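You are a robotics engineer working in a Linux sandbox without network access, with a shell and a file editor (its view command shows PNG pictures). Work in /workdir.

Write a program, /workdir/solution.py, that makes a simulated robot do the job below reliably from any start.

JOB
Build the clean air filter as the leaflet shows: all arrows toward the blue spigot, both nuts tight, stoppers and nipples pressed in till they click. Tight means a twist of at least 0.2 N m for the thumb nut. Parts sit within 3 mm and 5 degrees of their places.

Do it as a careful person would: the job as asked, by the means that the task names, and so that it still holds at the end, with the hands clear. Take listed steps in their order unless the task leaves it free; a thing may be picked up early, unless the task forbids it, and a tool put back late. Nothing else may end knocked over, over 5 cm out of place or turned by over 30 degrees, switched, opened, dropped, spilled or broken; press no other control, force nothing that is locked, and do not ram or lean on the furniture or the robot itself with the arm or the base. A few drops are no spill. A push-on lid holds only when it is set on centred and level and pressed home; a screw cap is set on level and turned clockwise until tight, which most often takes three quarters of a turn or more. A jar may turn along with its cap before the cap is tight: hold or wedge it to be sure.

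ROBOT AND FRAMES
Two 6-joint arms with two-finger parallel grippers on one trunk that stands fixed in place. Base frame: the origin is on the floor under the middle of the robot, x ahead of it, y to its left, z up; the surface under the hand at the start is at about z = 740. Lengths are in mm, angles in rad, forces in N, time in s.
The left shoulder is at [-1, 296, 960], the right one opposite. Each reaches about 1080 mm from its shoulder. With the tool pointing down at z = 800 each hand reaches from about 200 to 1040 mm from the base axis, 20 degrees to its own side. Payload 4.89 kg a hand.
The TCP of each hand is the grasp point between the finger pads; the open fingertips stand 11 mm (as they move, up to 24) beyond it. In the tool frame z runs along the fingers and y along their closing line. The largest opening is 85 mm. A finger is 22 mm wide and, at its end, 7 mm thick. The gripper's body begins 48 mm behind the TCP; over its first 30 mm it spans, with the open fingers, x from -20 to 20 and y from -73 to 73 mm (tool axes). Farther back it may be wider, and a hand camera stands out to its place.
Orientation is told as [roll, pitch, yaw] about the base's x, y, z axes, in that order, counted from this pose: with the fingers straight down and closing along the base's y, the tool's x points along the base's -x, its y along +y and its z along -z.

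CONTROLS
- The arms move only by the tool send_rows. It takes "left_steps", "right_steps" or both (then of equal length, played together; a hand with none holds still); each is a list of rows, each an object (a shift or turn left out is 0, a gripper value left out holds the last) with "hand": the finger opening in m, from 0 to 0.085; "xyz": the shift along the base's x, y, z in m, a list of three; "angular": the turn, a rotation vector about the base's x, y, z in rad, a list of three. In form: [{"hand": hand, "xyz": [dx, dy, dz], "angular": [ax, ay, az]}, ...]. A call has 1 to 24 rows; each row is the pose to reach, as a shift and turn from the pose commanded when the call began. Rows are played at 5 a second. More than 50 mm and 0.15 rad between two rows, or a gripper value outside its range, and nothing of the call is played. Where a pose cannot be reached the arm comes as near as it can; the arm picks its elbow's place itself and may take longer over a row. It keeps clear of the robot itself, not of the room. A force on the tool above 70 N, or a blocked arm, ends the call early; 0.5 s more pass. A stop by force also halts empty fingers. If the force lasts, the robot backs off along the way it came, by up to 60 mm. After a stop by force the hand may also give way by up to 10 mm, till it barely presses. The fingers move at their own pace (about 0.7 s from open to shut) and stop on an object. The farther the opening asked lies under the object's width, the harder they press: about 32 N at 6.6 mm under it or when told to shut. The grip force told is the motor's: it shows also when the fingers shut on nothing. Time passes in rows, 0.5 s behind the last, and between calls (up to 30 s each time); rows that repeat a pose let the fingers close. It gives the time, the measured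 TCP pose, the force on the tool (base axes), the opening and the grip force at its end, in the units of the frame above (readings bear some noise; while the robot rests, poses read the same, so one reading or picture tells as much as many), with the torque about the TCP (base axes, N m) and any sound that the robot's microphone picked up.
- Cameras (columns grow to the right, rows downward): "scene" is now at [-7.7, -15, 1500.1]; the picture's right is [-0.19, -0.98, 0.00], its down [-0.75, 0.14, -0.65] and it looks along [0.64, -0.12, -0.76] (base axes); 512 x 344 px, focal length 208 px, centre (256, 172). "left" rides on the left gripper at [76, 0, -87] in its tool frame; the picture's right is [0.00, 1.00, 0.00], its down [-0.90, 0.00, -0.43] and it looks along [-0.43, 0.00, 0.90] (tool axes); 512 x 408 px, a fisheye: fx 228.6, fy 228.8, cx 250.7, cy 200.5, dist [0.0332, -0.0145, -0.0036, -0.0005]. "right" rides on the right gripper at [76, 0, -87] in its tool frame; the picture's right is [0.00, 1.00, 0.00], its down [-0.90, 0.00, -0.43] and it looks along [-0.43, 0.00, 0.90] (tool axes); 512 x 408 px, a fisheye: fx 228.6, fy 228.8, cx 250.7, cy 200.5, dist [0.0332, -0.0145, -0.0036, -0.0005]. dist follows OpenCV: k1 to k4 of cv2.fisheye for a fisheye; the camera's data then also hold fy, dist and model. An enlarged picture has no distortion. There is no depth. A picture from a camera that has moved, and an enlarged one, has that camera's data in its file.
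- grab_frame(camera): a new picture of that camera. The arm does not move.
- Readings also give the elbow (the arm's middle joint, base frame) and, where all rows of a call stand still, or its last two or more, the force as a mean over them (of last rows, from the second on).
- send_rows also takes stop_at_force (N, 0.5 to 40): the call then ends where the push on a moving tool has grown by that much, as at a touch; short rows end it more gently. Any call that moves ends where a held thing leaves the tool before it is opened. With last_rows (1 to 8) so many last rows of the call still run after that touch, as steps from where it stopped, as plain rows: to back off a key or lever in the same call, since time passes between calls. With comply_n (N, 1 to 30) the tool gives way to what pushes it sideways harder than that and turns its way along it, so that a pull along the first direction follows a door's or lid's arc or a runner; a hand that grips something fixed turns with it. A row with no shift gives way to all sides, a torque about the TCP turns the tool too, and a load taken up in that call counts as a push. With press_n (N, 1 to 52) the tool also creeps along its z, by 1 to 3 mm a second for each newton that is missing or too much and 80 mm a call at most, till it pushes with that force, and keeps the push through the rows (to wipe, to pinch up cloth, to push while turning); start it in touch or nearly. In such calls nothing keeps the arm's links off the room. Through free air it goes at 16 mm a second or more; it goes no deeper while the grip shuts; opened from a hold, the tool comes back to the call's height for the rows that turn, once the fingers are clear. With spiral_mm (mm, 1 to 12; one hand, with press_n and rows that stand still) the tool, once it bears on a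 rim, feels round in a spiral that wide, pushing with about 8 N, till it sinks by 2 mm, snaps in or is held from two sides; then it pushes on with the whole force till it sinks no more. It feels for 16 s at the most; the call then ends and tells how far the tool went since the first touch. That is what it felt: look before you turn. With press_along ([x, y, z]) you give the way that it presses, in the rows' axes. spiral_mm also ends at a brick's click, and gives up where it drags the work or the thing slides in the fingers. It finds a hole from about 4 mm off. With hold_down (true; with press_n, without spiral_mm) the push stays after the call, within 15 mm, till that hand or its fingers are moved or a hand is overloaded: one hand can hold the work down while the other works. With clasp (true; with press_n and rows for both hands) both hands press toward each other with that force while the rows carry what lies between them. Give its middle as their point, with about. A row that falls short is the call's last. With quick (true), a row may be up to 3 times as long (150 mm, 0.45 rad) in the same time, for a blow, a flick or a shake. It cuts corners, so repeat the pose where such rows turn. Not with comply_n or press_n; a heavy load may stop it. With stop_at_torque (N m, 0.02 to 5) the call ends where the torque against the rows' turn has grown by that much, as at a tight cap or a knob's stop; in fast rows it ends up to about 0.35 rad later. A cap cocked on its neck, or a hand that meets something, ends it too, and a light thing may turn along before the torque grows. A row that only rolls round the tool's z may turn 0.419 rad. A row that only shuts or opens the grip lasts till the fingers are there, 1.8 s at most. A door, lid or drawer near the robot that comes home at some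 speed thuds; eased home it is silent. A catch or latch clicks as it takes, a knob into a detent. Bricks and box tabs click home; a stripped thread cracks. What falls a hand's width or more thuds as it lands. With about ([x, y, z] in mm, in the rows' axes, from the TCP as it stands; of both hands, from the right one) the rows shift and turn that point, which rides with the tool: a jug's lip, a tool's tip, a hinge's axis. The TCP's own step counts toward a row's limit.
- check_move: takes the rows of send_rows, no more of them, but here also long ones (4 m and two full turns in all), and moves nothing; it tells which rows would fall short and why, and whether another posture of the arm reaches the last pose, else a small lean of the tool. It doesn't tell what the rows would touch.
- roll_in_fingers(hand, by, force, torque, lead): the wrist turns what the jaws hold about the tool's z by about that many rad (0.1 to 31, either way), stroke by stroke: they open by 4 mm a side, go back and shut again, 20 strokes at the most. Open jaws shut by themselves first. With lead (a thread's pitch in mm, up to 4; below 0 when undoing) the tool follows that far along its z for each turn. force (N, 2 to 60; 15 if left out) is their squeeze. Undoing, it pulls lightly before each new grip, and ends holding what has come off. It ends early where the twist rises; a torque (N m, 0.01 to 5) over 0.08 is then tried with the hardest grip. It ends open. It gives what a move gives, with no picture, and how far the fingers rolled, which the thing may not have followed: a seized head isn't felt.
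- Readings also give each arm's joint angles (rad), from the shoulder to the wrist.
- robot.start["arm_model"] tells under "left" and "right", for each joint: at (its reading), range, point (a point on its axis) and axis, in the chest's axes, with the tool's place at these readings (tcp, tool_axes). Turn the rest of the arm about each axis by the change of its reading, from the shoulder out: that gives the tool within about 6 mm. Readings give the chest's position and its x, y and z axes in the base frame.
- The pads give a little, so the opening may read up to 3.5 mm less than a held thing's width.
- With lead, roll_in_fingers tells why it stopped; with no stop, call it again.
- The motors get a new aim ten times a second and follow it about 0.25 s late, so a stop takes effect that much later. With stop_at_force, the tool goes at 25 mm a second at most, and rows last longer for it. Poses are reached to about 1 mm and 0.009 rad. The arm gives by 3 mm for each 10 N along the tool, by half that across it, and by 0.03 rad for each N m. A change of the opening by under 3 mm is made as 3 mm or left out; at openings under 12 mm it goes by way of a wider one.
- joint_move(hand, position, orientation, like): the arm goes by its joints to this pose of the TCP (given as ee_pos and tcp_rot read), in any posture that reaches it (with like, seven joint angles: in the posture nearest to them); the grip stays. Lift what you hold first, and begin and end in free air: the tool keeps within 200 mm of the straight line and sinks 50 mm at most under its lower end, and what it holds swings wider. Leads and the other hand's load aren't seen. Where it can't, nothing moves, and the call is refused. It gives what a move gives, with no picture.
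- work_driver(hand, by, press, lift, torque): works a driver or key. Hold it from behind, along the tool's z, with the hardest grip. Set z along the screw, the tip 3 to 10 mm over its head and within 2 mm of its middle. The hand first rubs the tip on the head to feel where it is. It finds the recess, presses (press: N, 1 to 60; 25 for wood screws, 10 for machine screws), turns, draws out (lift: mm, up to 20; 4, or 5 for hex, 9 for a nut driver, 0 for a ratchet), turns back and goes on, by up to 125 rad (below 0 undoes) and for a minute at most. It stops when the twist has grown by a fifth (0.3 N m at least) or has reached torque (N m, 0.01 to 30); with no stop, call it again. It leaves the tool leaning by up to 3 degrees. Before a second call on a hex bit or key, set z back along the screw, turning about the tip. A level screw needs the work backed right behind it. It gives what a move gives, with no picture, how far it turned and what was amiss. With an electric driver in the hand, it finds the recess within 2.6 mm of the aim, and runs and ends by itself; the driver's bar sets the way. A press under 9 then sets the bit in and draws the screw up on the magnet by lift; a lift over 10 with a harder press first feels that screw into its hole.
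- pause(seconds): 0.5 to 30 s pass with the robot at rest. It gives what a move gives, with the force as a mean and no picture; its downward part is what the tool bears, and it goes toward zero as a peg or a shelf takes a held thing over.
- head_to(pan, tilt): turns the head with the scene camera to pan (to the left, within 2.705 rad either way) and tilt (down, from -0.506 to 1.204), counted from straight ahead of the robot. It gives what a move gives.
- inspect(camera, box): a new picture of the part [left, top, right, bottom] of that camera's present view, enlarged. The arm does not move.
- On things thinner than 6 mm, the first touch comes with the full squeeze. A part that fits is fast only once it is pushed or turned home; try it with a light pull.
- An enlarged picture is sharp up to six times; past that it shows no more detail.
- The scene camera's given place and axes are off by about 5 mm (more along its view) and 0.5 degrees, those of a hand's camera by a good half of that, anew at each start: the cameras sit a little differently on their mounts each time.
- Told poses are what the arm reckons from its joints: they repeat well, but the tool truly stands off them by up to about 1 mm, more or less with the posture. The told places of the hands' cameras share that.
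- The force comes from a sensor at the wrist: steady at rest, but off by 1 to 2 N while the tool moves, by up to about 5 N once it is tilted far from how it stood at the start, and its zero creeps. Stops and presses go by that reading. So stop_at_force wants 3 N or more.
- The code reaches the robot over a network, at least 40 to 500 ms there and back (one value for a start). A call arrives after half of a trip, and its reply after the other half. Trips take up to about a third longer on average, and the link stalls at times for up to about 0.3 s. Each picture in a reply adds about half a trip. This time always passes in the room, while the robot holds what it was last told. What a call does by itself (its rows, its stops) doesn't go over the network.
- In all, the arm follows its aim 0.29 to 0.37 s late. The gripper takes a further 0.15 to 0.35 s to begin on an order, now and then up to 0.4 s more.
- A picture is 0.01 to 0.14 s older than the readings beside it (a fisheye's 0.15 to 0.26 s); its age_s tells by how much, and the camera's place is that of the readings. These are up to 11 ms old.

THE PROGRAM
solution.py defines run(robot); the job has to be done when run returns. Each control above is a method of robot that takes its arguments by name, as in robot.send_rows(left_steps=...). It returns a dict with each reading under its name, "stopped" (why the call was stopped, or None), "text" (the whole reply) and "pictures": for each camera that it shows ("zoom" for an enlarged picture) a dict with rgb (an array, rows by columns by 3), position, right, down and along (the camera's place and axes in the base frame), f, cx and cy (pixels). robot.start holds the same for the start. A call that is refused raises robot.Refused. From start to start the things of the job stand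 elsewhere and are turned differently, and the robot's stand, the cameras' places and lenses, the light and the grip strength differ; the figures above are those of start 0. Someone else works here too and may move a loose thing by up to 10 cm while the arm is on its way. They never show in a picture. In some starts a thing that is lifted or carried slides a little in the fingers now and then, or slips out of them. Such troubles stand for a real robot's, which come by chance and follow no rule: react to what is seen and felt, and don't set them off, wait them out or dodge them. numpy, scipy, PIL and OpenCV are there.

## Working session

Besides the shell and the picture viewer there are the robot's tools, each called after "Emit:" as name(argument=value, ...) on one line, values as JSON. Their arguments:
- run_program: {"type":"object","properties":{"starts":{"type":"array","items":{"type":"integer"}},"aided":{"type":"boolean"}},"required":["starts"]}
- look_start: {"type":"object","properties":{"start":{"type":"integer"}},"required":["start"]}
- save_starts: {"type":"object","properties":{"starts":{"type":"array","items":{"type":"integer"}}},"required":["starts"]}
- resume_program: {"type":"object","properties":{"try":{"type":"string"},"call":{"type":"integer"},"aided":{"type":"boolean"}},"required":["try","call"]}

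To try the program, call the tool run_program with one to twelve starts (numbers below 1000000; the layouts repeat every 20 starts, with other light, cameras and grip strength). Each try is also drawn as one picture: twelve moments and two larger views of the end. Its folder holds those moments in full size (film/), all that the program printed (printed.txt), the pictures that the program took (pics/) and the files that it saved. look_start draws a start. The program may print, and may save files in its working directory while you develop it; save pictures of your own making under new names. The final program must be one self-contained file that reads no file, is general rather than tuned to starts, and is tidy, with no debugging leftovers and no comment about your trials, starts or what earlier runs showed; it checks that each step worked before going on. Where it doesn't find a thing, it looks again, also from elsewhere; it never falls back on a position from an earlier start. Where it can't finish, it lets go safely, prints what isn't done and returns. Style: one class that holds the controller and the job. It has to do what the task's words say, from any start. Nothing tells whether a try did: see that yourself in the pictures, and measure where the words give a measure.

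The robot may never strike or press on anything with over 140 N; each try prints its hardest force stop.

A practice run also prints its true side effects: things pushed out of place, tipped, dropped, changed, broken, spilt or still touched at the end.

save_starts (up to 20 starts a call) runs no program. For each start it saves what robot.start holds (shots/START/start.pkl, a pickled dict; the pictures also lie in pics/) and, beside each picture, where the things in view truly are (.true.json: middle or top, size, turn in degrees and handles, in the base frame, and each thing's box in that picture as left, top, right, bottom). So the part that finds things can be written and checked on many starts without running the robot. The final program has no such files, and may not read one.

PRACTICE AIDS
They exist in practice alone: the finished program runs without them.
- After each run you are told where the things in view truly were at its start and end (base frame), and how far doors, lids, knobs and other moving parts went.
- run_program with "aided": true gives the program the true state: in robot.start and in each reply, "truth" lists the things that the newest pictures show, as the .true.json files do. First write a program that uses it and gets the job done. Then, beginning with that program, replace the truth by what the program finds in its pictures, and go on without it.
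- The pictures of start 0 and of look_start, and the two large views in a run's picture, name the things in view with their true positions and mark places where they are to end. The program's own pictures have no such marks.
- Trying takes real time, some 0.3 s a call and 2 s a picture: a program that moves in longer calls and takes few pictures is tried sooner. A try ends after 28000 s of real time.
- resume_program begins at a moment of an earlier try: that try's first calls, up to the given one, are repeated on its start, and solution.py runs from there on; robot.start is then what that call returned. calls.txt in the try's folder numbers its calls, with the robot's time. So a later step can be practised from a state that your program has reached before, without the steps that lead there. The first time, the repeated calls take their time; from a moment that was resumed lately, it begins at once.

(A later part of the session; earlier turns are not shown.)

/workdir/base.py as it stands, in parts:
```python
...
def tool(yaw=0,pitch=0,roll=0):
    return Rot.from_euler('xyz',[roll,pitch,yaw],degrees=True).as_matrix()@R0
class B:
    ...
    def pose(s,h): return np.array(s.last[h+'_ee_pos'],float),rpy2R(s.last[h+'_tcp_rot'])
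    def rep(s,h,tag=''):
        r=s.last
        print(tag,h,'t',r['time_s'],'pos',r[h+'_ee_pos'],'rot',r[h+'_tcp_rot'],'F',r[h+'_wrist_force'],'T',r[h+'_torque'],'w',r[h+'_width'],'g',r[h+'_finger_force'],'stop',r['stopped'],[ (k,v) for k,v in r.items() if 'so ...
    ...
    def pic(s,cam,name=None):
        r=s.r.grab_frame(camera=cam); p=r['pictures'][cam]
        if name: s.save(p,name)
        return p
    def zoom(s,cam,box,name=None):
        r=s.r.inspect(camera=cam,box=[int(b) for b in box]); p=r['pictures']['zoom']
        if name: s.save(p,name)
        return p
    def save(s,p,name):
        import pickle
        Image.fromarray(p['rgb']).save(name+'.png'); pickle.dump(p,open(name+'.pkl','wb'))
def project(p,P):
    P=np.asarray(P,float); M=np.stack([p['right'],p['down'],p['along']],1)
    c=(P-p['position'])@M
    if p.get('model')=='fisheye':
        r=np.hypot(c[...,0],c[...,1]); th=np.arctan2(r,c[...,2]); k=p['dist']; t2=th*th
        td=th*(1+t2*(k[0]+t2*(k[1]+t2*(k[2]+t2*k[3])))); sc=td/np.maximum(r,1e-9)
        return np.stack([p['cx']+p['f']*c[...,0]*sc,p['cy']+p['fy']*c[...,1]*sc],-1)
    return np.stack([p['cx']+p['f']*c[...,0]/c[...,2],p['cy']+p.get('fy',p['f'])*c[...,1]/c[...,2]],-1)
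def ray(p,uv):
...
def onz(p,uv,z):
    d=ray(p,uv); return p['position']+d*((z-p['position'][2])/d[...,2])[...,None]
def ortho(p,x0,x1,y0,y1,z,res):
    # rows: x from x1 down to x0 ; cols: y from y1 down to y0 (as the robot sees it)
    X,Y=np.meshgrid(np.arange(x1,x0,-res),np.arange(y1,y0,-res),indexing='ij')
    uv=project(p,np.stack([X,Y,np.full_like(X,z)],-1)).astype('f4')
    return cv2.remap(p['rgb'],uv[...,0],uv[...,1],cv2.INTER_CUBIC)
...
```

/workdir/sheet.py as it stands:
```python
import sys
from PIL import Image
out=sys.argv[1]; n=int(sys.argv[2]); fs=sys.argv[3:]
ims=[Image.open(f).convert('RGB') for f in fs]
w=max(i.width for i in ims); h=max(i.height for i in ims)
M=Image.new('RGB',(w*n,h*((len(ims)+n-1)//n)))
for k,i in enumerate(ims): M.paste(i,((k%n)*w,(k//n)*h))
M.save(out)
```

View /workdir/v/a.png

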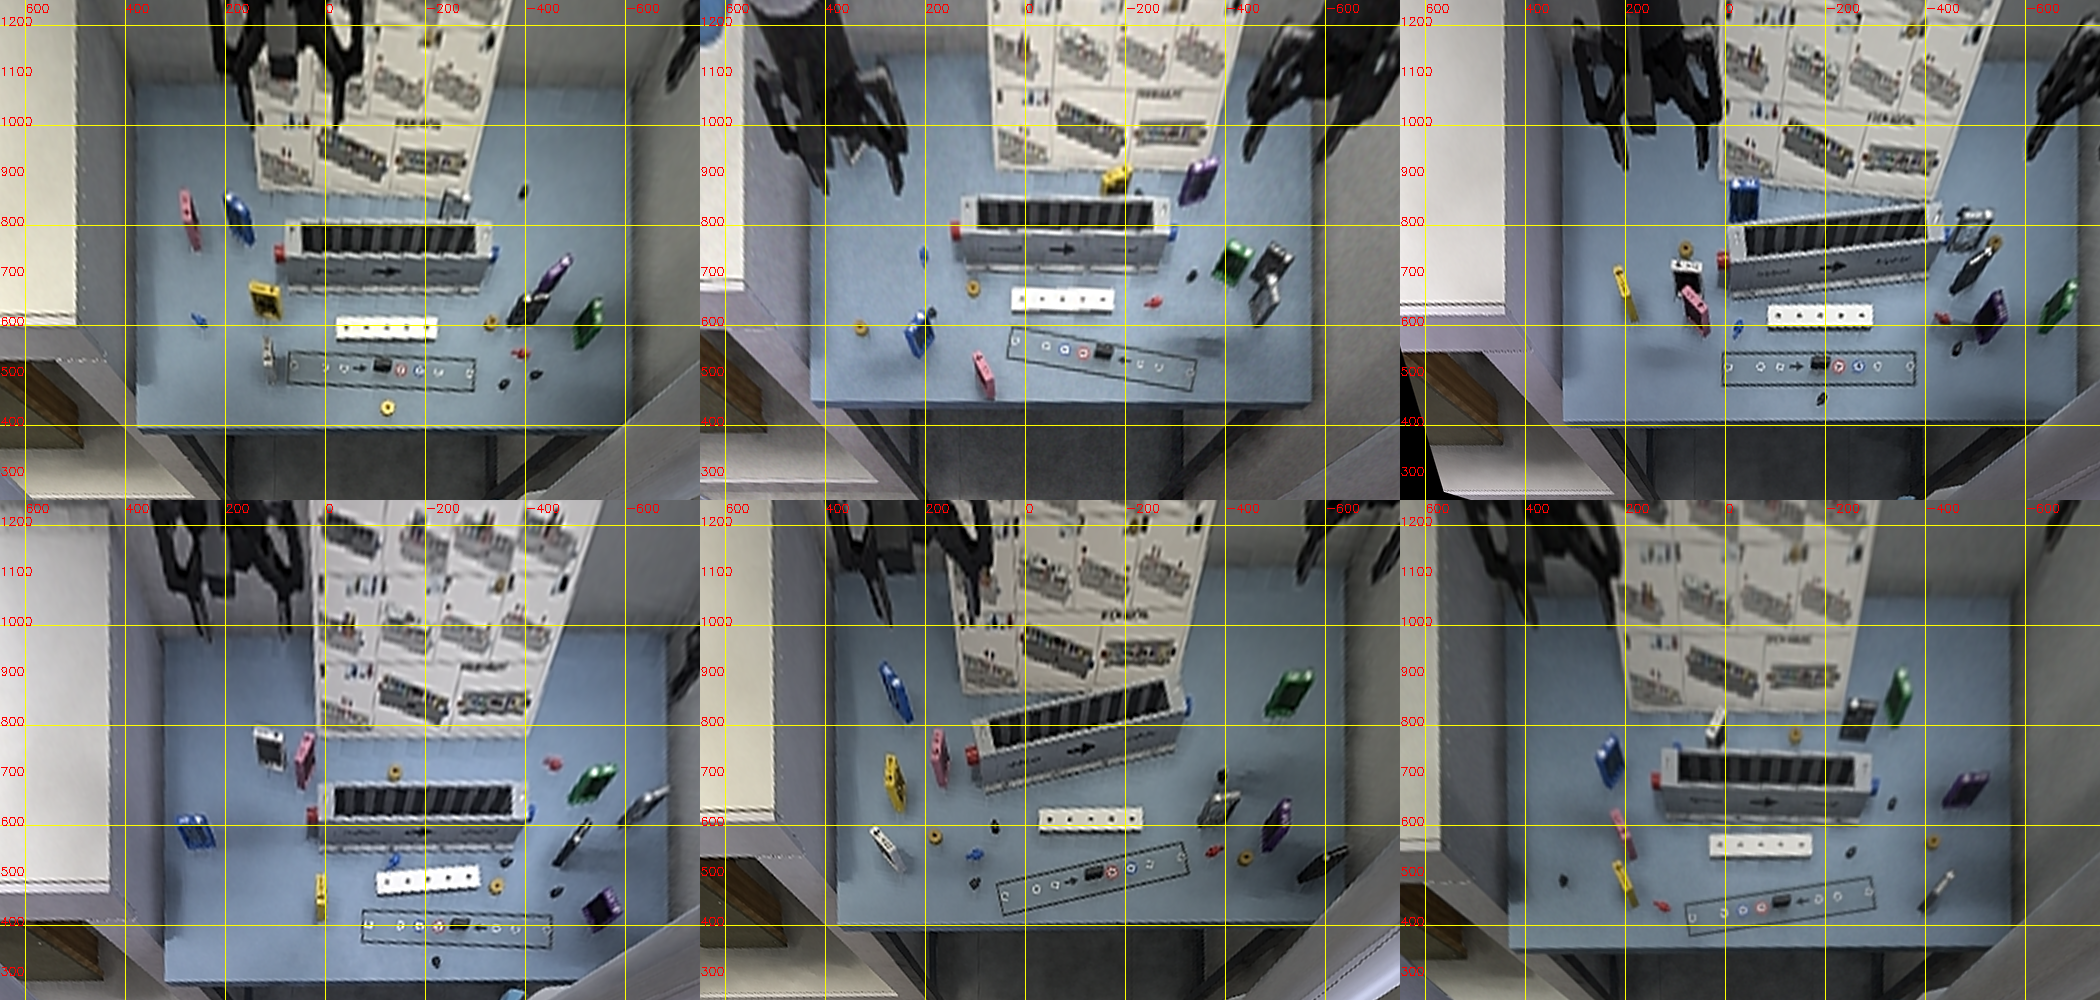

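```bash
cd /workdir; cat > room2.py <<'E'
import pickle,numpy as np,cv2,json
from base import *
st=pickle.load(open('shots/0/start.pkl','rb'))
leaf=pickle.load(open('runs/003_start0/leaf.pkl','rb'))
import json
def L(f):
    p={k:(np.array(v) if isinstance(v,list) else v) for k,v in json.load(open(f+'.json')).items()}; p['rgb']=np.array(Image.open(f+'.png').convert('RGB')); return p
z=L('runs/002_start0/pics/003_zoom')
def tri(obs):
    A=np.zeros((3,3));b=np.zeros(3)
    for p,uv in obs:
        d=ray(p,uv); M=np.eye(3)-np.outer(d,d); A+=M; b+=M@p['position']
    return np.linalg.solve(A,b)
f=lambda u,v:(511.5-u/2,407.5-v/2)
np.set_printoptions(precision=1,suppress=True)
print('leaf TL',tri([(z,(93,95)),(leaf,f(267,308))]))
print('leaf BL',tri([(z,(100,281)),(leaf,f(257,620))]),onz(leaf,f(257,620),742))
print('leaf BR',onz(leaf,f(712,646),742))
print('leaf panel4 TR',tri([(z,(352,108)),(leaf,f(710,340))]))
print('table far corners',onz(leaf,f(187,490),740),onz(leaf,f(861,490),740))
def draw(p,lines,k=2):
    im=cv2.resize(p['rgb'],None,fx=k,fy=k,interpolation=cv2.INTER_CUBIC); im=np.clip(im*1.3,0,255).astype('u1')
    for a,b,c in lines:
        P=np.linspace(a,b,30); 
        ok=(P-p['position'])@p['along']>20
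        if ok.sum()<2: continue
        uv=(project(p,P[ok])+.5)*k-.5
        for q in uv: cv2.circle(im,(int(q[0]),int(q[1])),1,c,-1)
    return im
lines=[]
for yw,c in [(-640,(255,0,0)),(-680,(0,255,0))]:
    lines+= [([0,yw,0],[1100,yw,0],c),([1100,yw,0],[1100,yw,1600],c)]
lines+=[([450,390,900],[1100,390,900],(255,255,0)),([450,390,900],[450,1000,900],(255,255,0)),([450,390,900],[450,390,0],(255,255,0))]
a=draw(st['pictures']['scene'],lines); b=draw(leaf,lines)[::-1,::-1]
a=np.vstack([a,np.zeros((b.shape[0]-a.shape[0],a.shape[1],3),'u1')])
Image.fromarray(np.hstack([a,b])).save('v/a.png')
E
python3 room2.py
```

```text
leaf TL [1024.9  119.8 1001.4]
leaf BL [888.4 134.7 728.2] [879.  125.2 742. ]
leaf BR [ 861.9 -302.1  742. ]
leaf panel4 TR [ 942.1 -272.   994.5]
table far corners [1090.8  367.8  740. ] [1090.6 -645.8  740. ]
```

View /workdir/v/a.png

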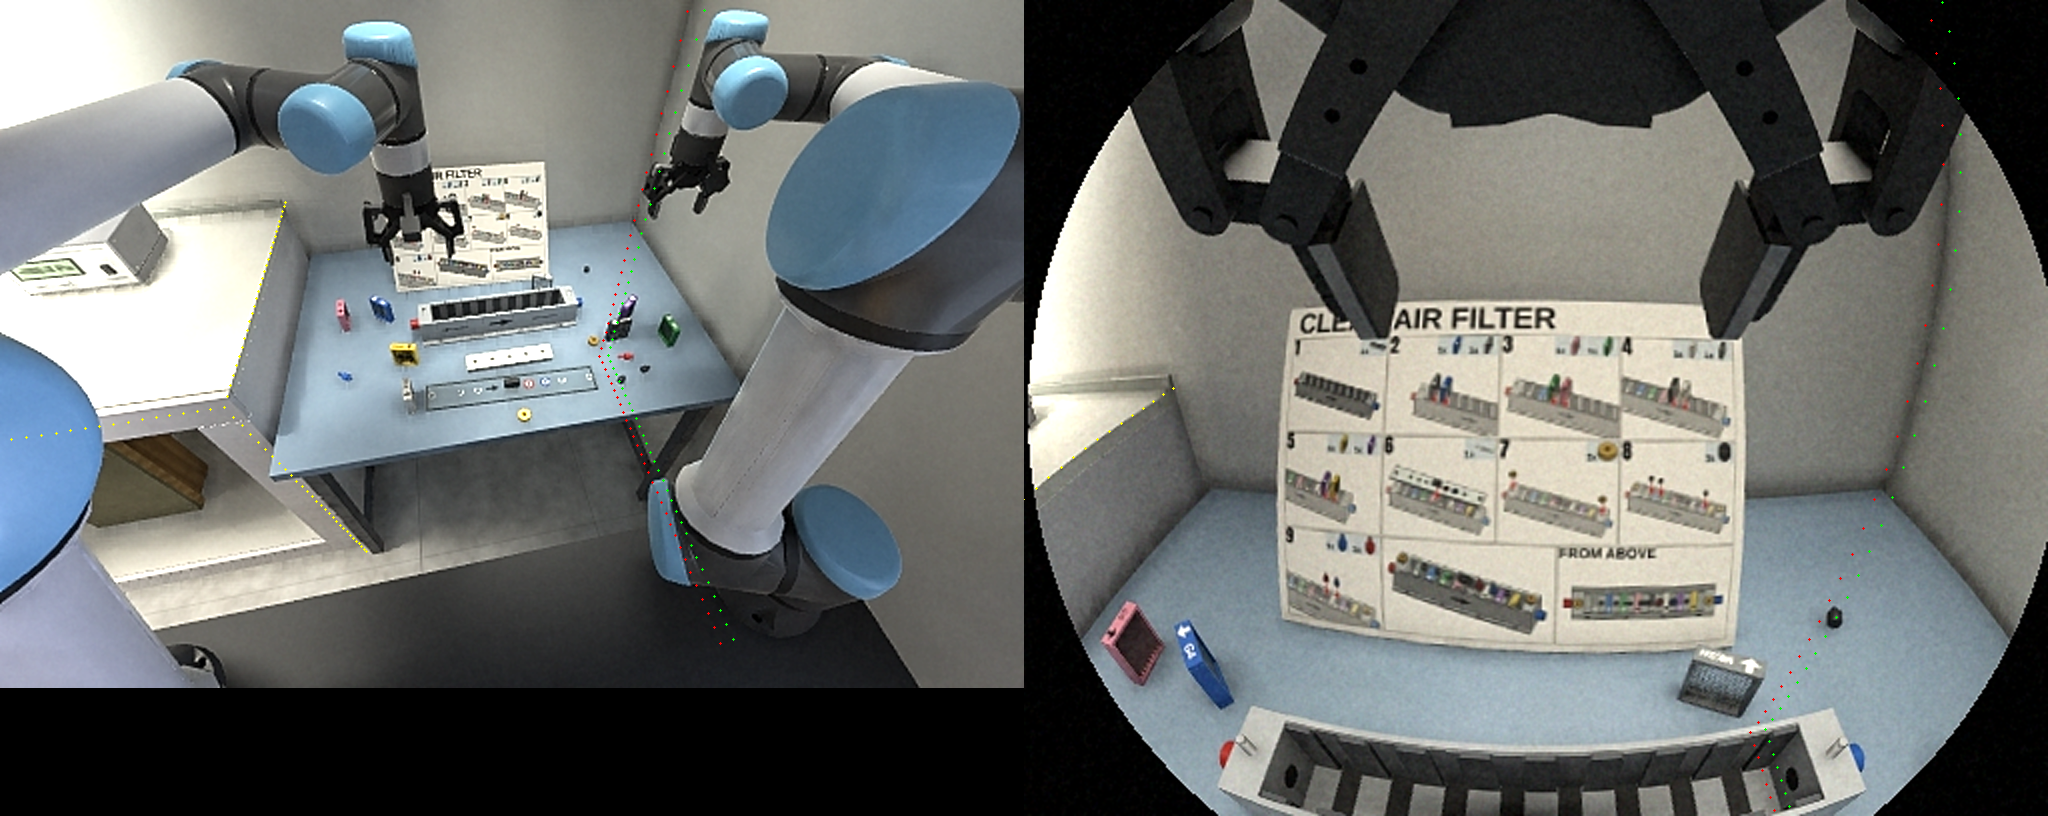

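```bash
cd /workdir
cat > kin.py <<'E'
import pickle,numpy as np,cv2,json
from base import *
def ik(hand,p,R):
    m=np.array([1,1 if hand=='left' else -1,1.])
    z=R[:,2]*m; x=R[:,0]*m; w=(np.array(p)*m-[60,420,960])-242.1*z
    r=np.hypot(w[0],w[1]); a=np.arctan2(w[1],w[0])+np.arcsin(134/r)
    d=np.array([np.cos(a),np.sin(a),0]); n=np.array([-np.sin(a),np.cos(a),0])
    e=np.cross(z,n); e/=np.linalg.norm(e)
    w1=w-100*e+127*n; u,v=w1@d,w1[2]; L=np.hypot(u,v)
    c=(L*L-425**2-392**2)/(2*425*392)
    if c>1: return None
    q3=np.arccos(c); q2=np.arctan2(u,v)-np.arctan2(392*np.sin(q3),425+392*c)
    phi=np.arctan2(-e[2],e@d); q5=q2+q3-phi; q6=np.pi/2+np.arcsin(z@n)
    q7=np.arctan2(-(x@np.cross(e,z)),-(x@e))
    return np.array([-a,q2,q3,q5,q6,q7]),(w1+[60,420,960])*m,n*m,L
if __name__=='__main__':
  np.set_printoptions(precision=3,suppress=True)
  print(ik('left',[559.7,24.2,1093.9],tool()),ik('right',[633.6,-462.9,1076.2],tool()))
  tabs={}
  for s in range(20):
    st=pickle.load(open(f'shots/{s}/start.pkl','rb'))
    o=ortho(st['pictures']['scene'],200,1250,-800,650,740,2.0).astype(float)+3
    c=np.log(o[...,2]/o[...,0]); ref=np.median(c[330:380,250:550]); 
    m=(c>ref-0.17)&(c<ref+.2)&(o.mean(-1)>35)
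    m=cv2.morphologyEx(m.astype('u1'),cv2.MORPH_OPEN,np.ones((7,7),'u1'))
    n,l,stt,_=cv2.connectedComponentsWithStats(m); k=1+np.argmax(stt[1:,4]); m=l==k
    cols=np.where(m.sum(0)>120)[0]; rows=np.where(m.sum(1)>200)[0]
    yl,yr,xf=650-2*cols[0],-0+650-2*cols[-1],1250-2*rows[-1]
    T={}
    for cn in ['scene','left','right']:
        for t in json.load(open(f'shots/{s}/pics/000_{cn}.true.json'))['things']: T[(t['name'],tuple(t['centre']))]=t
    out=[]
    for (nme,cc),t in T.items():
        if 'housing' in nme: continue
        z=795 if cc[2]>760 else 765
        rl,rr=ik('left',[cc[0],cc[1],z],tool()),ik('right',[cc[0],cc[1],z],tool())
        cl=None if rr is None else (rr[1]+60*rr[2])[1]-(yr-50)
        if rl is None and (rr is None or cl<30): out.append((nme[:6],cc[:2],cl and round(cl)))
    tabs[s]=(int(xf),int(yl),int(yr))
    print(s,'front',xf,'left',yl,'right',yr,len(T),out)
E
python3 kin.py
```

```text
(array([0.458, 0.316, 1.326, 1.642, 1.571, 0.458]), array([ 526.176,  182.33 , 1336.   ]), array([0.442, 0.897, 0.   ]), np.float64(644.3089016935402)) (array([-0.31 ,  0.17 ,  1.555,  1.726,  1.571, -0.31 ]), array([ 499.645, -553.371, 1318.3  ]), array([-0.305, -0.952,  0.   ]), np.float64(582.5848306610276))
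0 front 340 left 490 right -620 16 [('medium', (588.0, -523.0), 21)]
1 front 402 left 440 right -576 16 [('carbon', (747.0, -445.0), 22), ('safety', (573.0, -517.0), -16)]
2 front 322 left 494 right -628 16 [('medium', (498.0, -551.0), 27), ('safety', (714.0, -535.0), 6)]
3 front 346 left 570 right -586 16 [('mesh g', (555.0, -484.0), 19)]
4 front 322 left 558 right -580 16 [('mesh g', (626.0, -470.0), 15), ('carbon', (692.0, -483.0), 0)]
5 front 378 left 488 right -636 16 [('mesh g', (824.0, -525.0), 14)]
6 front 212 left 556 right -600 16 [('mesh g', (617.0, -493.0), 19)]
7 front 398 left 530 right -596 16 [('blanki', (582.0, -519.0), 1)]
8 front 434 left 492 right -638 16 [('medium', (639.0, -528.0), 29), ('safety', (737.0, -555.0), -2)]
9 front 410 left 432 right -710 16 []
10 front 342 left 550 right -574 16 [('safety', (633.0, -473.0), 6)]
11 front 298 left 354 right -700 16 [('carbon', (767.0, -616.0), 10)]
12 front 288 left 420 right -690 16 [('mesh g', (618.0, -610.0), 24)]
13 front 312 left 438 right -698 16 []
14 front 398 left 532 right -602 16 [('carbon', (832.0, -529.0), -24)]
15 front 440 left 534 right -602 16 []
16 front 408 left 572 right -584 16 [('mesh g', (709.0, -452.0), 27)]
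17 front 402 left 498 right -642 16 []
18 front 288 left 564 right -584 16 [('medium', (666.0, -455.0), 27), ('safety', (905.0, -483.0), -8)]
19 front 338 left 542 right -594 16 [('medium', (841.0, -462.0), 22)]
```

```bash
cd /workdir; cat > exp.py <<'E'
STD=('time_s','left_','right_','chest','head pan')
def ikq(hand,p,R):
    m=np.array([1,1 if hand=='left' else -1,1.])
    z=R[:,2]*m; x=R[:,0]*m; w=(np.array(p)*m-[60,420,960])-242.1*z
    r=np.hypot(w[0],w[1]); a=np.arctan2(w[1],w[0])+np.arcsin(134/r)
    n=np.array([-np.sin(a),np.cos(a),0]); e=np.cross(z,n); e/=np.linalg.norm(e)
    return np.arctan2(-(x@np.cross(e,z)),-(x@e))
class E(B):
    def note(s,r):
        s.last=r
        ex=[l for l in r['text'].split('\n') if not l.startswith(STD) and 'joints allow' not in l]
        if ex or r['stopped']: print('   >>',ex,r['stopped'])
        return r
    def go(s,h,p=None,R=None,w=None,step=45,hold=0,**kw):
        p0,Ra=s.pose(h)
        p=p0 if p is None else np.array(p,float); R=Ra if R is None else R
        qa,qb=ikq(h,p0,Ra),ikq(h,p,R); sg=1 if h=='left' else -1
        ax=np.cross(Ra[:,2],R[:,2]); an=np.arctan2(np.linalg.norm(ax),Ra[:,2]@R[:,2]); sw=ax/max(np.linalg.norm(ax),1e-9)*an
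        n=max(1,int(np.ceil(np.linalg.norm(p-p0)/step)),int(np.ceil((an+abs(qb-qa)+(0.5*np.linalg.norm(p-p0)/500))/0.135)))
        P=[]
        for i in range(1,n+1):
            f=i/n; pp=p0+f*(p-p0); RR=Rot.from_rotvec(f*sw).as_matrix()@Ra
            dq=qa+f*(qb-qa)-ikq(h,pp,RR)
            P.append((pp,RR@Rot.from_rotvec([0,0,-sg*dq]).as_matrix()))
        P+=[P[-1]]*hold
        while P:
            part,P=P[:24],P[24:]
            rows=[dict(xyz=list((a-p0)/1000),angular=list(Rot.from_matrix(b@Ra.T).as_rotvec()),**({} if w is None else {'hand':w/1000})) for a,b in part]
            s.note(s.r.send_rows(**{h+'_steps':rows},**kw)); p0,Ra=part[-1]
            if s.last['stopped']: break
        return s.last
    def rel(s,h,d,n=1,hold=0,w=None,**kw):
        rows=[dict(xyz=list(np.array(d)*min(1,(i+1)/n)/1000),**({} if w is None else {'hand':w/1000})) for i in range(n+hold)]
        return s.note(s.r.send_rows(**{h+'_steps':rows},**kw))
    def grip(s,h,w): return s.note(s.r.send_rows(**{h+'_steps':[{'hand':w/1000}]}))
    def truth(s,name):
        return [t for t in s.last.get('truth',[]) if name in t['name']]
def wrap(a,p=360): return (a+p/2)%p-p/2
E
cat > main.py <<'E'
def run(robot):
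    b=E(robot)
    T={t['name']:t for t in robot.start['truth']}
    b.go('left',[400,430,1120]); h='right'
    # wall probe
    b.go(h,[600,-480,900],tool()); b.rep(h)
    for i in range(20):
        r=b.rel(h,[0,-5,0]); 
        if r['stopped'] or abs(r[h+'_ee_pos'][1]+485+5*i)>3: b.rep(h,'wall'); print(r['right_joint angles']); break
    b.go(h,[600,-400,950]); b.rep(h)
    # finger geometry
    for w in (85,60,40,30,22,16,8,0):
        b.grip(h,w); b.rep(h); b.pic(h,f'F{w}')
    b.go(h,[500,-520,800],tool(0,0,-10)) ; b.go(h,[450,-470,800],tool()); 
    for w in (0,16,27,55):
        b.grip(h,w); b.rel(h,[0,0,-60],n=30 if 0 else 24,stop_at_force=4); b.rep(h,f'touch{w}'); b.note(robot.pause(seconds=1)); b.rep(h); b.go(h,[450,-470,790])
    b.go(h,[450,-470,900])
    H=np.array(T['filter housing']['centre'][:2])
    for nm,k in (('mesh guard',0),('carbon cartridge',4)):
        t=T[nm]; c=t['centre']; yaw=wrap(t['yaw']+90,180); 
        fl=abs(wrap(yaw-t['yaw']-90))>90
        print(nm,yaw,fl)
        b.go(h,[c[0],c[1],900],tool(yaw),w=34); b.pic(h,'pre'+nm[:4]); b.go(h,[c[0],c[1],805],hold=1); b.rep(h)
        b.grip(h,0); b.rep(h,'grip'); b.zoom(h,[170,150,330,340],'g'+nm[:4])
        b.go(h,[c[0],c[1],900]); b.rep(h,'lift'); b.zoom(h,[170,150,330,340],'l'+nm[:4])
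        s=np.array([H[0],H[1]+133-38*k,900]); R=tool(0)
        b.go(h,s,R); b.go(h,s+[0,0,-20],R); b.go(h,s+[0,0,-20],R); b.rep(h,'above'); b.zoom(h,[170,150,330,340],'a'+nm[:4]); b.pic(h,'A'+nm[:4])
        b.rel(h,[0,0,-80],n=16,stop_at_force=8); b.rep(h,'down'); b.zoom(h,[170,150,330,340],'d'+nm[:4])
        b.grip(h,22); b.rep(h,'open'); b.go(h,s); b.pic(h,'after'+nm[:4]); print(b.truth(nm))
E
cat base.py exp.py main.py > solution.py
```

```text
(no output)
```

Emit:
run_program(starts=[0], aided=true)

```text
start 0: the program crashed; ended at 87 s after 64 calls; force stops 0; side effects: none; picture: runs/005_start0/film.png
truly, at the start (base frame, mm): filter housing middle [715.0, -126.0, 783.0], turned -90.0 degrees; mesh guard middle [809.0, -261.0, 770.0], turned -28.0 degrees; coarse cartridge middle [790.0, 159.0, 770.0], turned 138.0 degrees; medium cartridge middle [588.0, -523.0, 770.0], turned 95.0 degrees; fine cartridge middle [784.0, 252.0, 770.0], turned -85.0 degrees; carbon cartridge middle [615.0, -404.0, 770.0], turned -173.0 degrees; absolute cartridge middle [513.0, 101.0, 770.0], turned -88.0 degrees; safety cartridge middle [674.0, -450.0, 770.0], turned 40.0 degrees; flow straightener middle [629.0, 106.0, 770.0], turned -12.0 degrees; housing cover middle [514.0, -121.0, 755.0], turned -92.0 degrees; blanking stopper middle [487.0, -370.0, 748.0], turned -51.0 degrees; blanking stopper middle [874.0, -410.0, 748.0], turned -24.0 degrees; pressure nipple middle [547.0, -402.0, 748.0], turned 82.0 degrees; pressure nipple middle [610.0, 245.0, 748.0], turned 55.0 degrees; blanking stopper middle [504.0, -434.0, 748.0], turned -75.0 degrees; thumb nut middle [434.0, -132.0, 747.0], turned -75.0 degrees
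truly, at the end (base frame, mm): filter housing middle [715.0, -126.0, 783.0], turned -90.0 degrees; mesh guard middle [715.0, 7.0, 778.0], turned -90.0 degrees; coarse cartridge middle [790.0, 159.0, 770.0], turned 138.0 degrees; medium cartridge middle [588.0, -523.0, 770.0], turned 95.0 degrees; fine cartridge middle [784.0, 252.0, 770.0], turned -85.0 degrees; carbon cartridge middle [615.0, -404.0, 770.0], turned -173.0 degrees; absolute cartridge middle [513.0, 101.0, 770.0], turned -88.0 degrees; safety cartridge middle [674.0, -450.0, 770.0], turned 40.0 degrees; flow straightener middle [629.0, 106.0, 770.0], turned -12.0 degrees; housing cover middle [514.0, -121.0, 755.0], turned -92.0 degrees; blanking stopper middle [487.0, -370.0, 748.0], turned -51.0 degrees; blanking stopper middle [874.0, -410.0, 748.0], turned -24.0 degrees; pressure nipple middle [547.0, -402.0, 748.0], turned 82.0 degrees; pressure nipple middle [610.0, 245.0, 748.0], turned 55.0 degrees; blanking stopper middle [504.0, -434.0, 748.0], turned -75.0 degrees; thumb nut middle [434.0, -132.0, 747.0], turned -75.0 degrees
 []
   >> ['hardest press of base, trunk or arm so far: 61 N'] None
lift right t 72.5 pos [809.2, -260.8, 900.0] rot [0.002, 0.0, 1.085] F [-0.7, 0.4, -0.6] T [-0.04, -0.09, -0.01] w 16.1 g 31.6 stop None []
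   >> ['hardest press of base, trunk or arm so far: 61 N'] None
   >> ['hardest press of base, trunk or arm so far: 61 N'] None
   >> ['hardest press of base, trunk or arm so far: 61 N'] None
above right t 78.4 pos [714.7, 7.5, 879.9] rot [-0.002, 0.0, -0.002] F [0.0, 0.1, 0.1] T [-0.02, -0.01, 0.02] w 16.1 g 32.0 stop None []
   >> ['hardest press of base, trunk or arm so far: 61 N', "stopped in row 16 (right hand): the force on the tool changed by as much as was asked; the commanded pose now lies on the row's line, as far along as the tool got"] stopped in row 16 (right hand): the force on the tool changed by as much as was asked; the commanded pose now lies on the row's line, as far along as the tool got
down right t 83.2 pos [714.8, 6.9, 813.0] rot [-0.002, 0.0, -0.002] F [0.1, 0.9, 1.2] T [-0.13, 0.0, 0.02] w 16.1 g 31.4 stop stopped in row 16 (right hand): the force on the tool changed by as much as was asked; the commanded pose now lies on the row's line, as far along as the tool got []
   >> ['hardest press of base, trunk or arm so far: 61 N'] None
open right t 85.2 pos [714.7, 6.9, 813.0] rot [-0.002, 0.0, -0.002] F [-0.1, 0.7, 0.1] T [-0.12, -0.02, 0.01] w 22.1 g 0.1 stop None []
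   >> ['hardest press of base, trunk or arm so far: 61 N'] None
[{'name': 'mesh guard', 'centre': [715.0, 7.0, 778.0], 'size': [16.0, 55.0, 60.0], 'yaw': -90.0, 'tilt': 0, 'foot_top_z': [748.0, 808.0]}]
carbon cartridge -83.0 False
Traceback (most recent call last):
  File "solution.py", line 143, in run
    b.go(h,[c[0],c[1],900],tool(yaw),w=34); b.pic(h,'pre'+nm[:4]); b.go(h,[c[0],c[1],805],hold=1); b.rep(h)
    ~~~~^^^^^^^^^^^^^^^^^^^^^^^^^^^^^^^^^^
  File "solution.py", line 111, in go
    s.note(s.r.send_rows(**{h+'_steps':rows},**kw)); p0,Ra=part[-1]
           ~~~~~~~~~~~~~^^^^^^^^^^^^^^^^^^^^^^^^^^
Refused: row 8 steps farther than a row can; nothing moved
```

```bash
cd /workdir; uniq runs/005_start0/printed.txt | grep -v "^   >> \['hardest press[^,]*$" | cut -c1-330 | head -50; cd runs/005_start0;  python3 ../../sheet.py ../../v/a.png 4 F85.png F40.png F22.png F0.png gmesh.png lmesh.png amesh.png dmesh.png premesh.png Amesh.png aftermesh.png
```

```text
 right t 4.7 pos [600.1, -480.0, 900.4] rot [0.002, 0.0, -0.002] F [0.2, 0.9, 0.5] T [-0.13, 0.03, 0.0] w 85.1 g 0.1 stop None []
   >> ['the right forearm leant on something, up to 20 N'] None
   >> ['the right forearm leant on something, up to 60 N', 'hardest press of base, trunk or arm so far: 60 N'] None
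wall right t 13.0 pos [600.1, -514.2, 900.0] rot [0.0, 0.002, 0.005] F [0.1, 0.4, 1.0] T [-0.06, 0.01, -0.01] w 85.1 g 0.1 stop None []
[-0.422, 0.271, 0.0, 1.922, 2.19, 1.569, -0.428]
   >> ['the right forearm leant on something, up to 61 N', 'hardest press of base, trunk or arm so far: 61 N'] None
 right t 14.5 pos [599.9, -405.6, 950.1] rot [-0.002, 0.0, -0.001] F [-1.0, -0.2, 0.3] T [0.04, -0.15, -0.01] w 85.1 g 0.1 stop None []
   >> ['hardest press of base, trunk or arm so far: 61 N'] None
 right t 15.5 pos [600.1, -406.1, 950.0] rot [0.0, 0.0, -0.001] F [-0.6, -0.1, 0.2] T [0.0, -0.1, -0.01] w 85.1 g 0.0 stop None []
   >> ['hardest press of base, trunk or arm so far: 61 N'] None
 right t 17.5 pos [600.0, -406.0, 950.0] rot [0.0, 0.0, -0.001] F [-0.6, -0.1, 0.2] T [0.02, -0.11, -0.01] w 60.5 g 0.0 stop None []
   >> ['hardest press of base, trunk or arm so far: 61 N'] None
 right t 19.4 pos [600.0, -406.0, 950.0] rot [0.0, 0.0, -0.001] F [-0.6, -0.3, 0.1] T [0.06, -0.1, -0.01] w 40.5 g 0.0 stop None []
   >> ['hardest press of base, trunk or arm so far: 61 N'] None
 right t 21.1 pos [600.1, -406.0, 950.0] rot [0.0, 0.0, -0.001] F [-0.5, -0.1, 0.0] T [0.02, -0.1, -0.02] w 30.4 g 0.1 stop None []
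   >> ['hardest press of base, trunk or arm so far: 61 N'] None
 right t 22.8 pos [600.0, -406.0, 950.0] rot [0.0, 0.0, -0.001] F [-0.7, -0.1, 0.1] T [0.01, -0.12, 0.0] w 22.3 g 0.1 stop None []
   >> ['hardest press of base, trunk or arm so far: 61 N'] None
 right t 24.5 pos [600.0, -406.0, 950.0] rot [0.0, 0.0, -0.001] F [-0.7, -0.1, 0.2] T [0.02, -0.11, -0.01] w 16.3 g 0.0 stop None []
   >> ['hardest press of base, trunk or arm so far: 61 N'] None
 right t 26.3 pos [600.0, -406.0, 950.0] rot [0.0, 0.0, -0.001] F [-0.7, -0.2, 0.3] T [0.02, -0.11, -0.02] w 8.7 g 0.1 stop None []
   >> ['hardest press of base, trunk or arm so far: 61 N'] None
 right t 28.1 pos [600.0, -406.0, 950.0] rot [0.0, 0.0, -0.001] F [-0.7, -0.2, 0.1] T [0.03, -0.12, -0.01] w 0.0 g 25.9 stop None []
   >> ['hardest press of base, trunk or arm so far: 61 N'] None
   >> ['hardest press of base, trunk or arm so far: 61 N', "stopped in row 17 (right hand): the force on the tool changed by as much as was asked; the commanded pose now lies on the row's line, as far along as the tool got"] stopped in row 17 (right hand): the force on the tool changed by as much as was asked; the commanded pose
touch0 right t 36.6 pos [450.1, -469.9, 764.1] rot [-0.002, 0.005, -0.005] F [0.1, 0.1, 1.3] T [-0.01, -0.02, 0.02] w 0.0 g 25.9 stop stopped in row 17 (right hand): the force on the tool changed by as much as was asked; the commanded pose now lies on the row's line, as far along as the tool got []
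   >> ['hardest press of base, trunk or arm so far: 61 N'] None
 right t 38.5 pos [450.1, -469.9, 764.1] rot [-0.002, 0.005, -0.005] F [0.1, 0.1, 0.5] T [-0.03, 0.01, 0.01] w 0.0 g 25.8 stop None []
   >> ['hardest press of base, trunk or arm so far: 61 N'] None
   >> ['hardest press of base, trunk or arm so far: 61 N', "stopped in row 13 (right hand): the force on the tool changed by as much as was asked; the commanded pose now lies on the row's line, as far along as the tool got"] stopped in row 13 (right hand): the force on the tool changed by as much as was asked; the commanded pose
touch16 right t 44.2 pos [450.5, -470.3, 764.1] rot [0.0, 0.005, -0.006] F [-0.2, 0.2, 0.5] T [-0.02, -0.07, 0.01] w 16.1 g 0.0 stop stopped in row 13 (right hand): the force on the tool changed by as much as was asked; the commanded pose now lies on the row's line, as far along as the tool got []
   >> ['hardest press of base, trunk or arm so far: 61 N'] None
 right t 45.9 pos [450.5, -470.2, 764.2] rot [-0.002, 0.005, -0.006] F [-0.2, 0.1, 0.3] T [0.0, -0.02, 0.02] w 16.1 g 0.0 stop None []
   >> ['hardest press of base, trunk or arm so far: 61 N'] None
   >> ['hardest press of base, trunk or arm so far: 61 N', "stopped in row 13 (right hand): the force on the tool changed by as much as was asked; the commanded pose now lies on the row's line, as far along as the tool got"] stopped in row 13 (right hand): the force on the tool changed by as much as was asked; the commanded pose
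touch27 right t 51.7 pos [449.8, -470.2, 763.7] rot [0.0, 0.005, -0.006] F [0.3, 0.3, 1.2] T [-0.04, -0.02, 0.01] w 26.9 g 0.1 stop stopped in row 13 (right hand): the force on the tool changed by as much as was asked; the commanded pose now lies on the row's line, as far along as the tool got []
   >> ['hardest press of base, trunk or arm so far: 61 N'] None
 right t 53.3 pos [449.7, -470.2, 763.7] rot [-0.002, 0.005, -0.006] F [0.0, 0.2, 0.7] T [-0.02, 0.0, 0.01] w 26.9 g 0.1 stop None []
   >> ['hardest press of base, trunk or arm so far: 61 N'] None
   >> ['hardest press of base, trunk or arm so far: 61 N', "stopped in row 15 (right hand): the force on the tool changed by as much as was asked; the commanded pose now lies on the row's line, as far along as the tool got"] stopped in row 15 (right hand): the force on the tool changed by as much as was asked; the commanded pose
touch55 right t 59.6 pos [450.1, -469.4, 760.0] rot [0.0, 0.005, -0.006] F [0.1, 0.2, 0.7] T [-0.01, -0.05, 0.0] w 54.7 g 0.0 stop stopped in row 15 (right hand): the force on the tool changed by as much as was asked; the commanded pose now lies on the row's line, as far along as the tool got []
   >> ['hardest press of base, trunk or arm so far: 61 N'] None
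 right t 61.2 pos [450.1, -469.4, 760.0] rot [-0.002, 0.005, -0.006] F [-0.1, 0.1, 0.7] T [-0.03, -0.04, 0.0] w 54.7 g 0.0 stop None []
   >> ['hardest press of base, trunk or arm so far: 61 N'] None
mesh guard 62.0 False
   >> ['hardest press of base, trunk or arm so far: 61 N'] None
 right t 68.8 pos [809.4, -261.0, 805.0] rot [0.0, 0.0, 1.085] F [-0.1, 0.1, 0.2] T [-0.02, -0.02, 0.01] w 34.0 g 0.2 stop None []
   >> ['hardest press of base, trunk or arm so far: 61 N'] None
grip right t 70.5 pos [809.4, -260.9, 805.1] rot [0.0, 0.0, 1.085] F [0.2, 0.3, 0.5] T [-0.05, 0.02, 0.01] w 16.1 g 31.8 stop None []
   >> ['hardest press of base, trunk or arm so far: 61 N'] None
```

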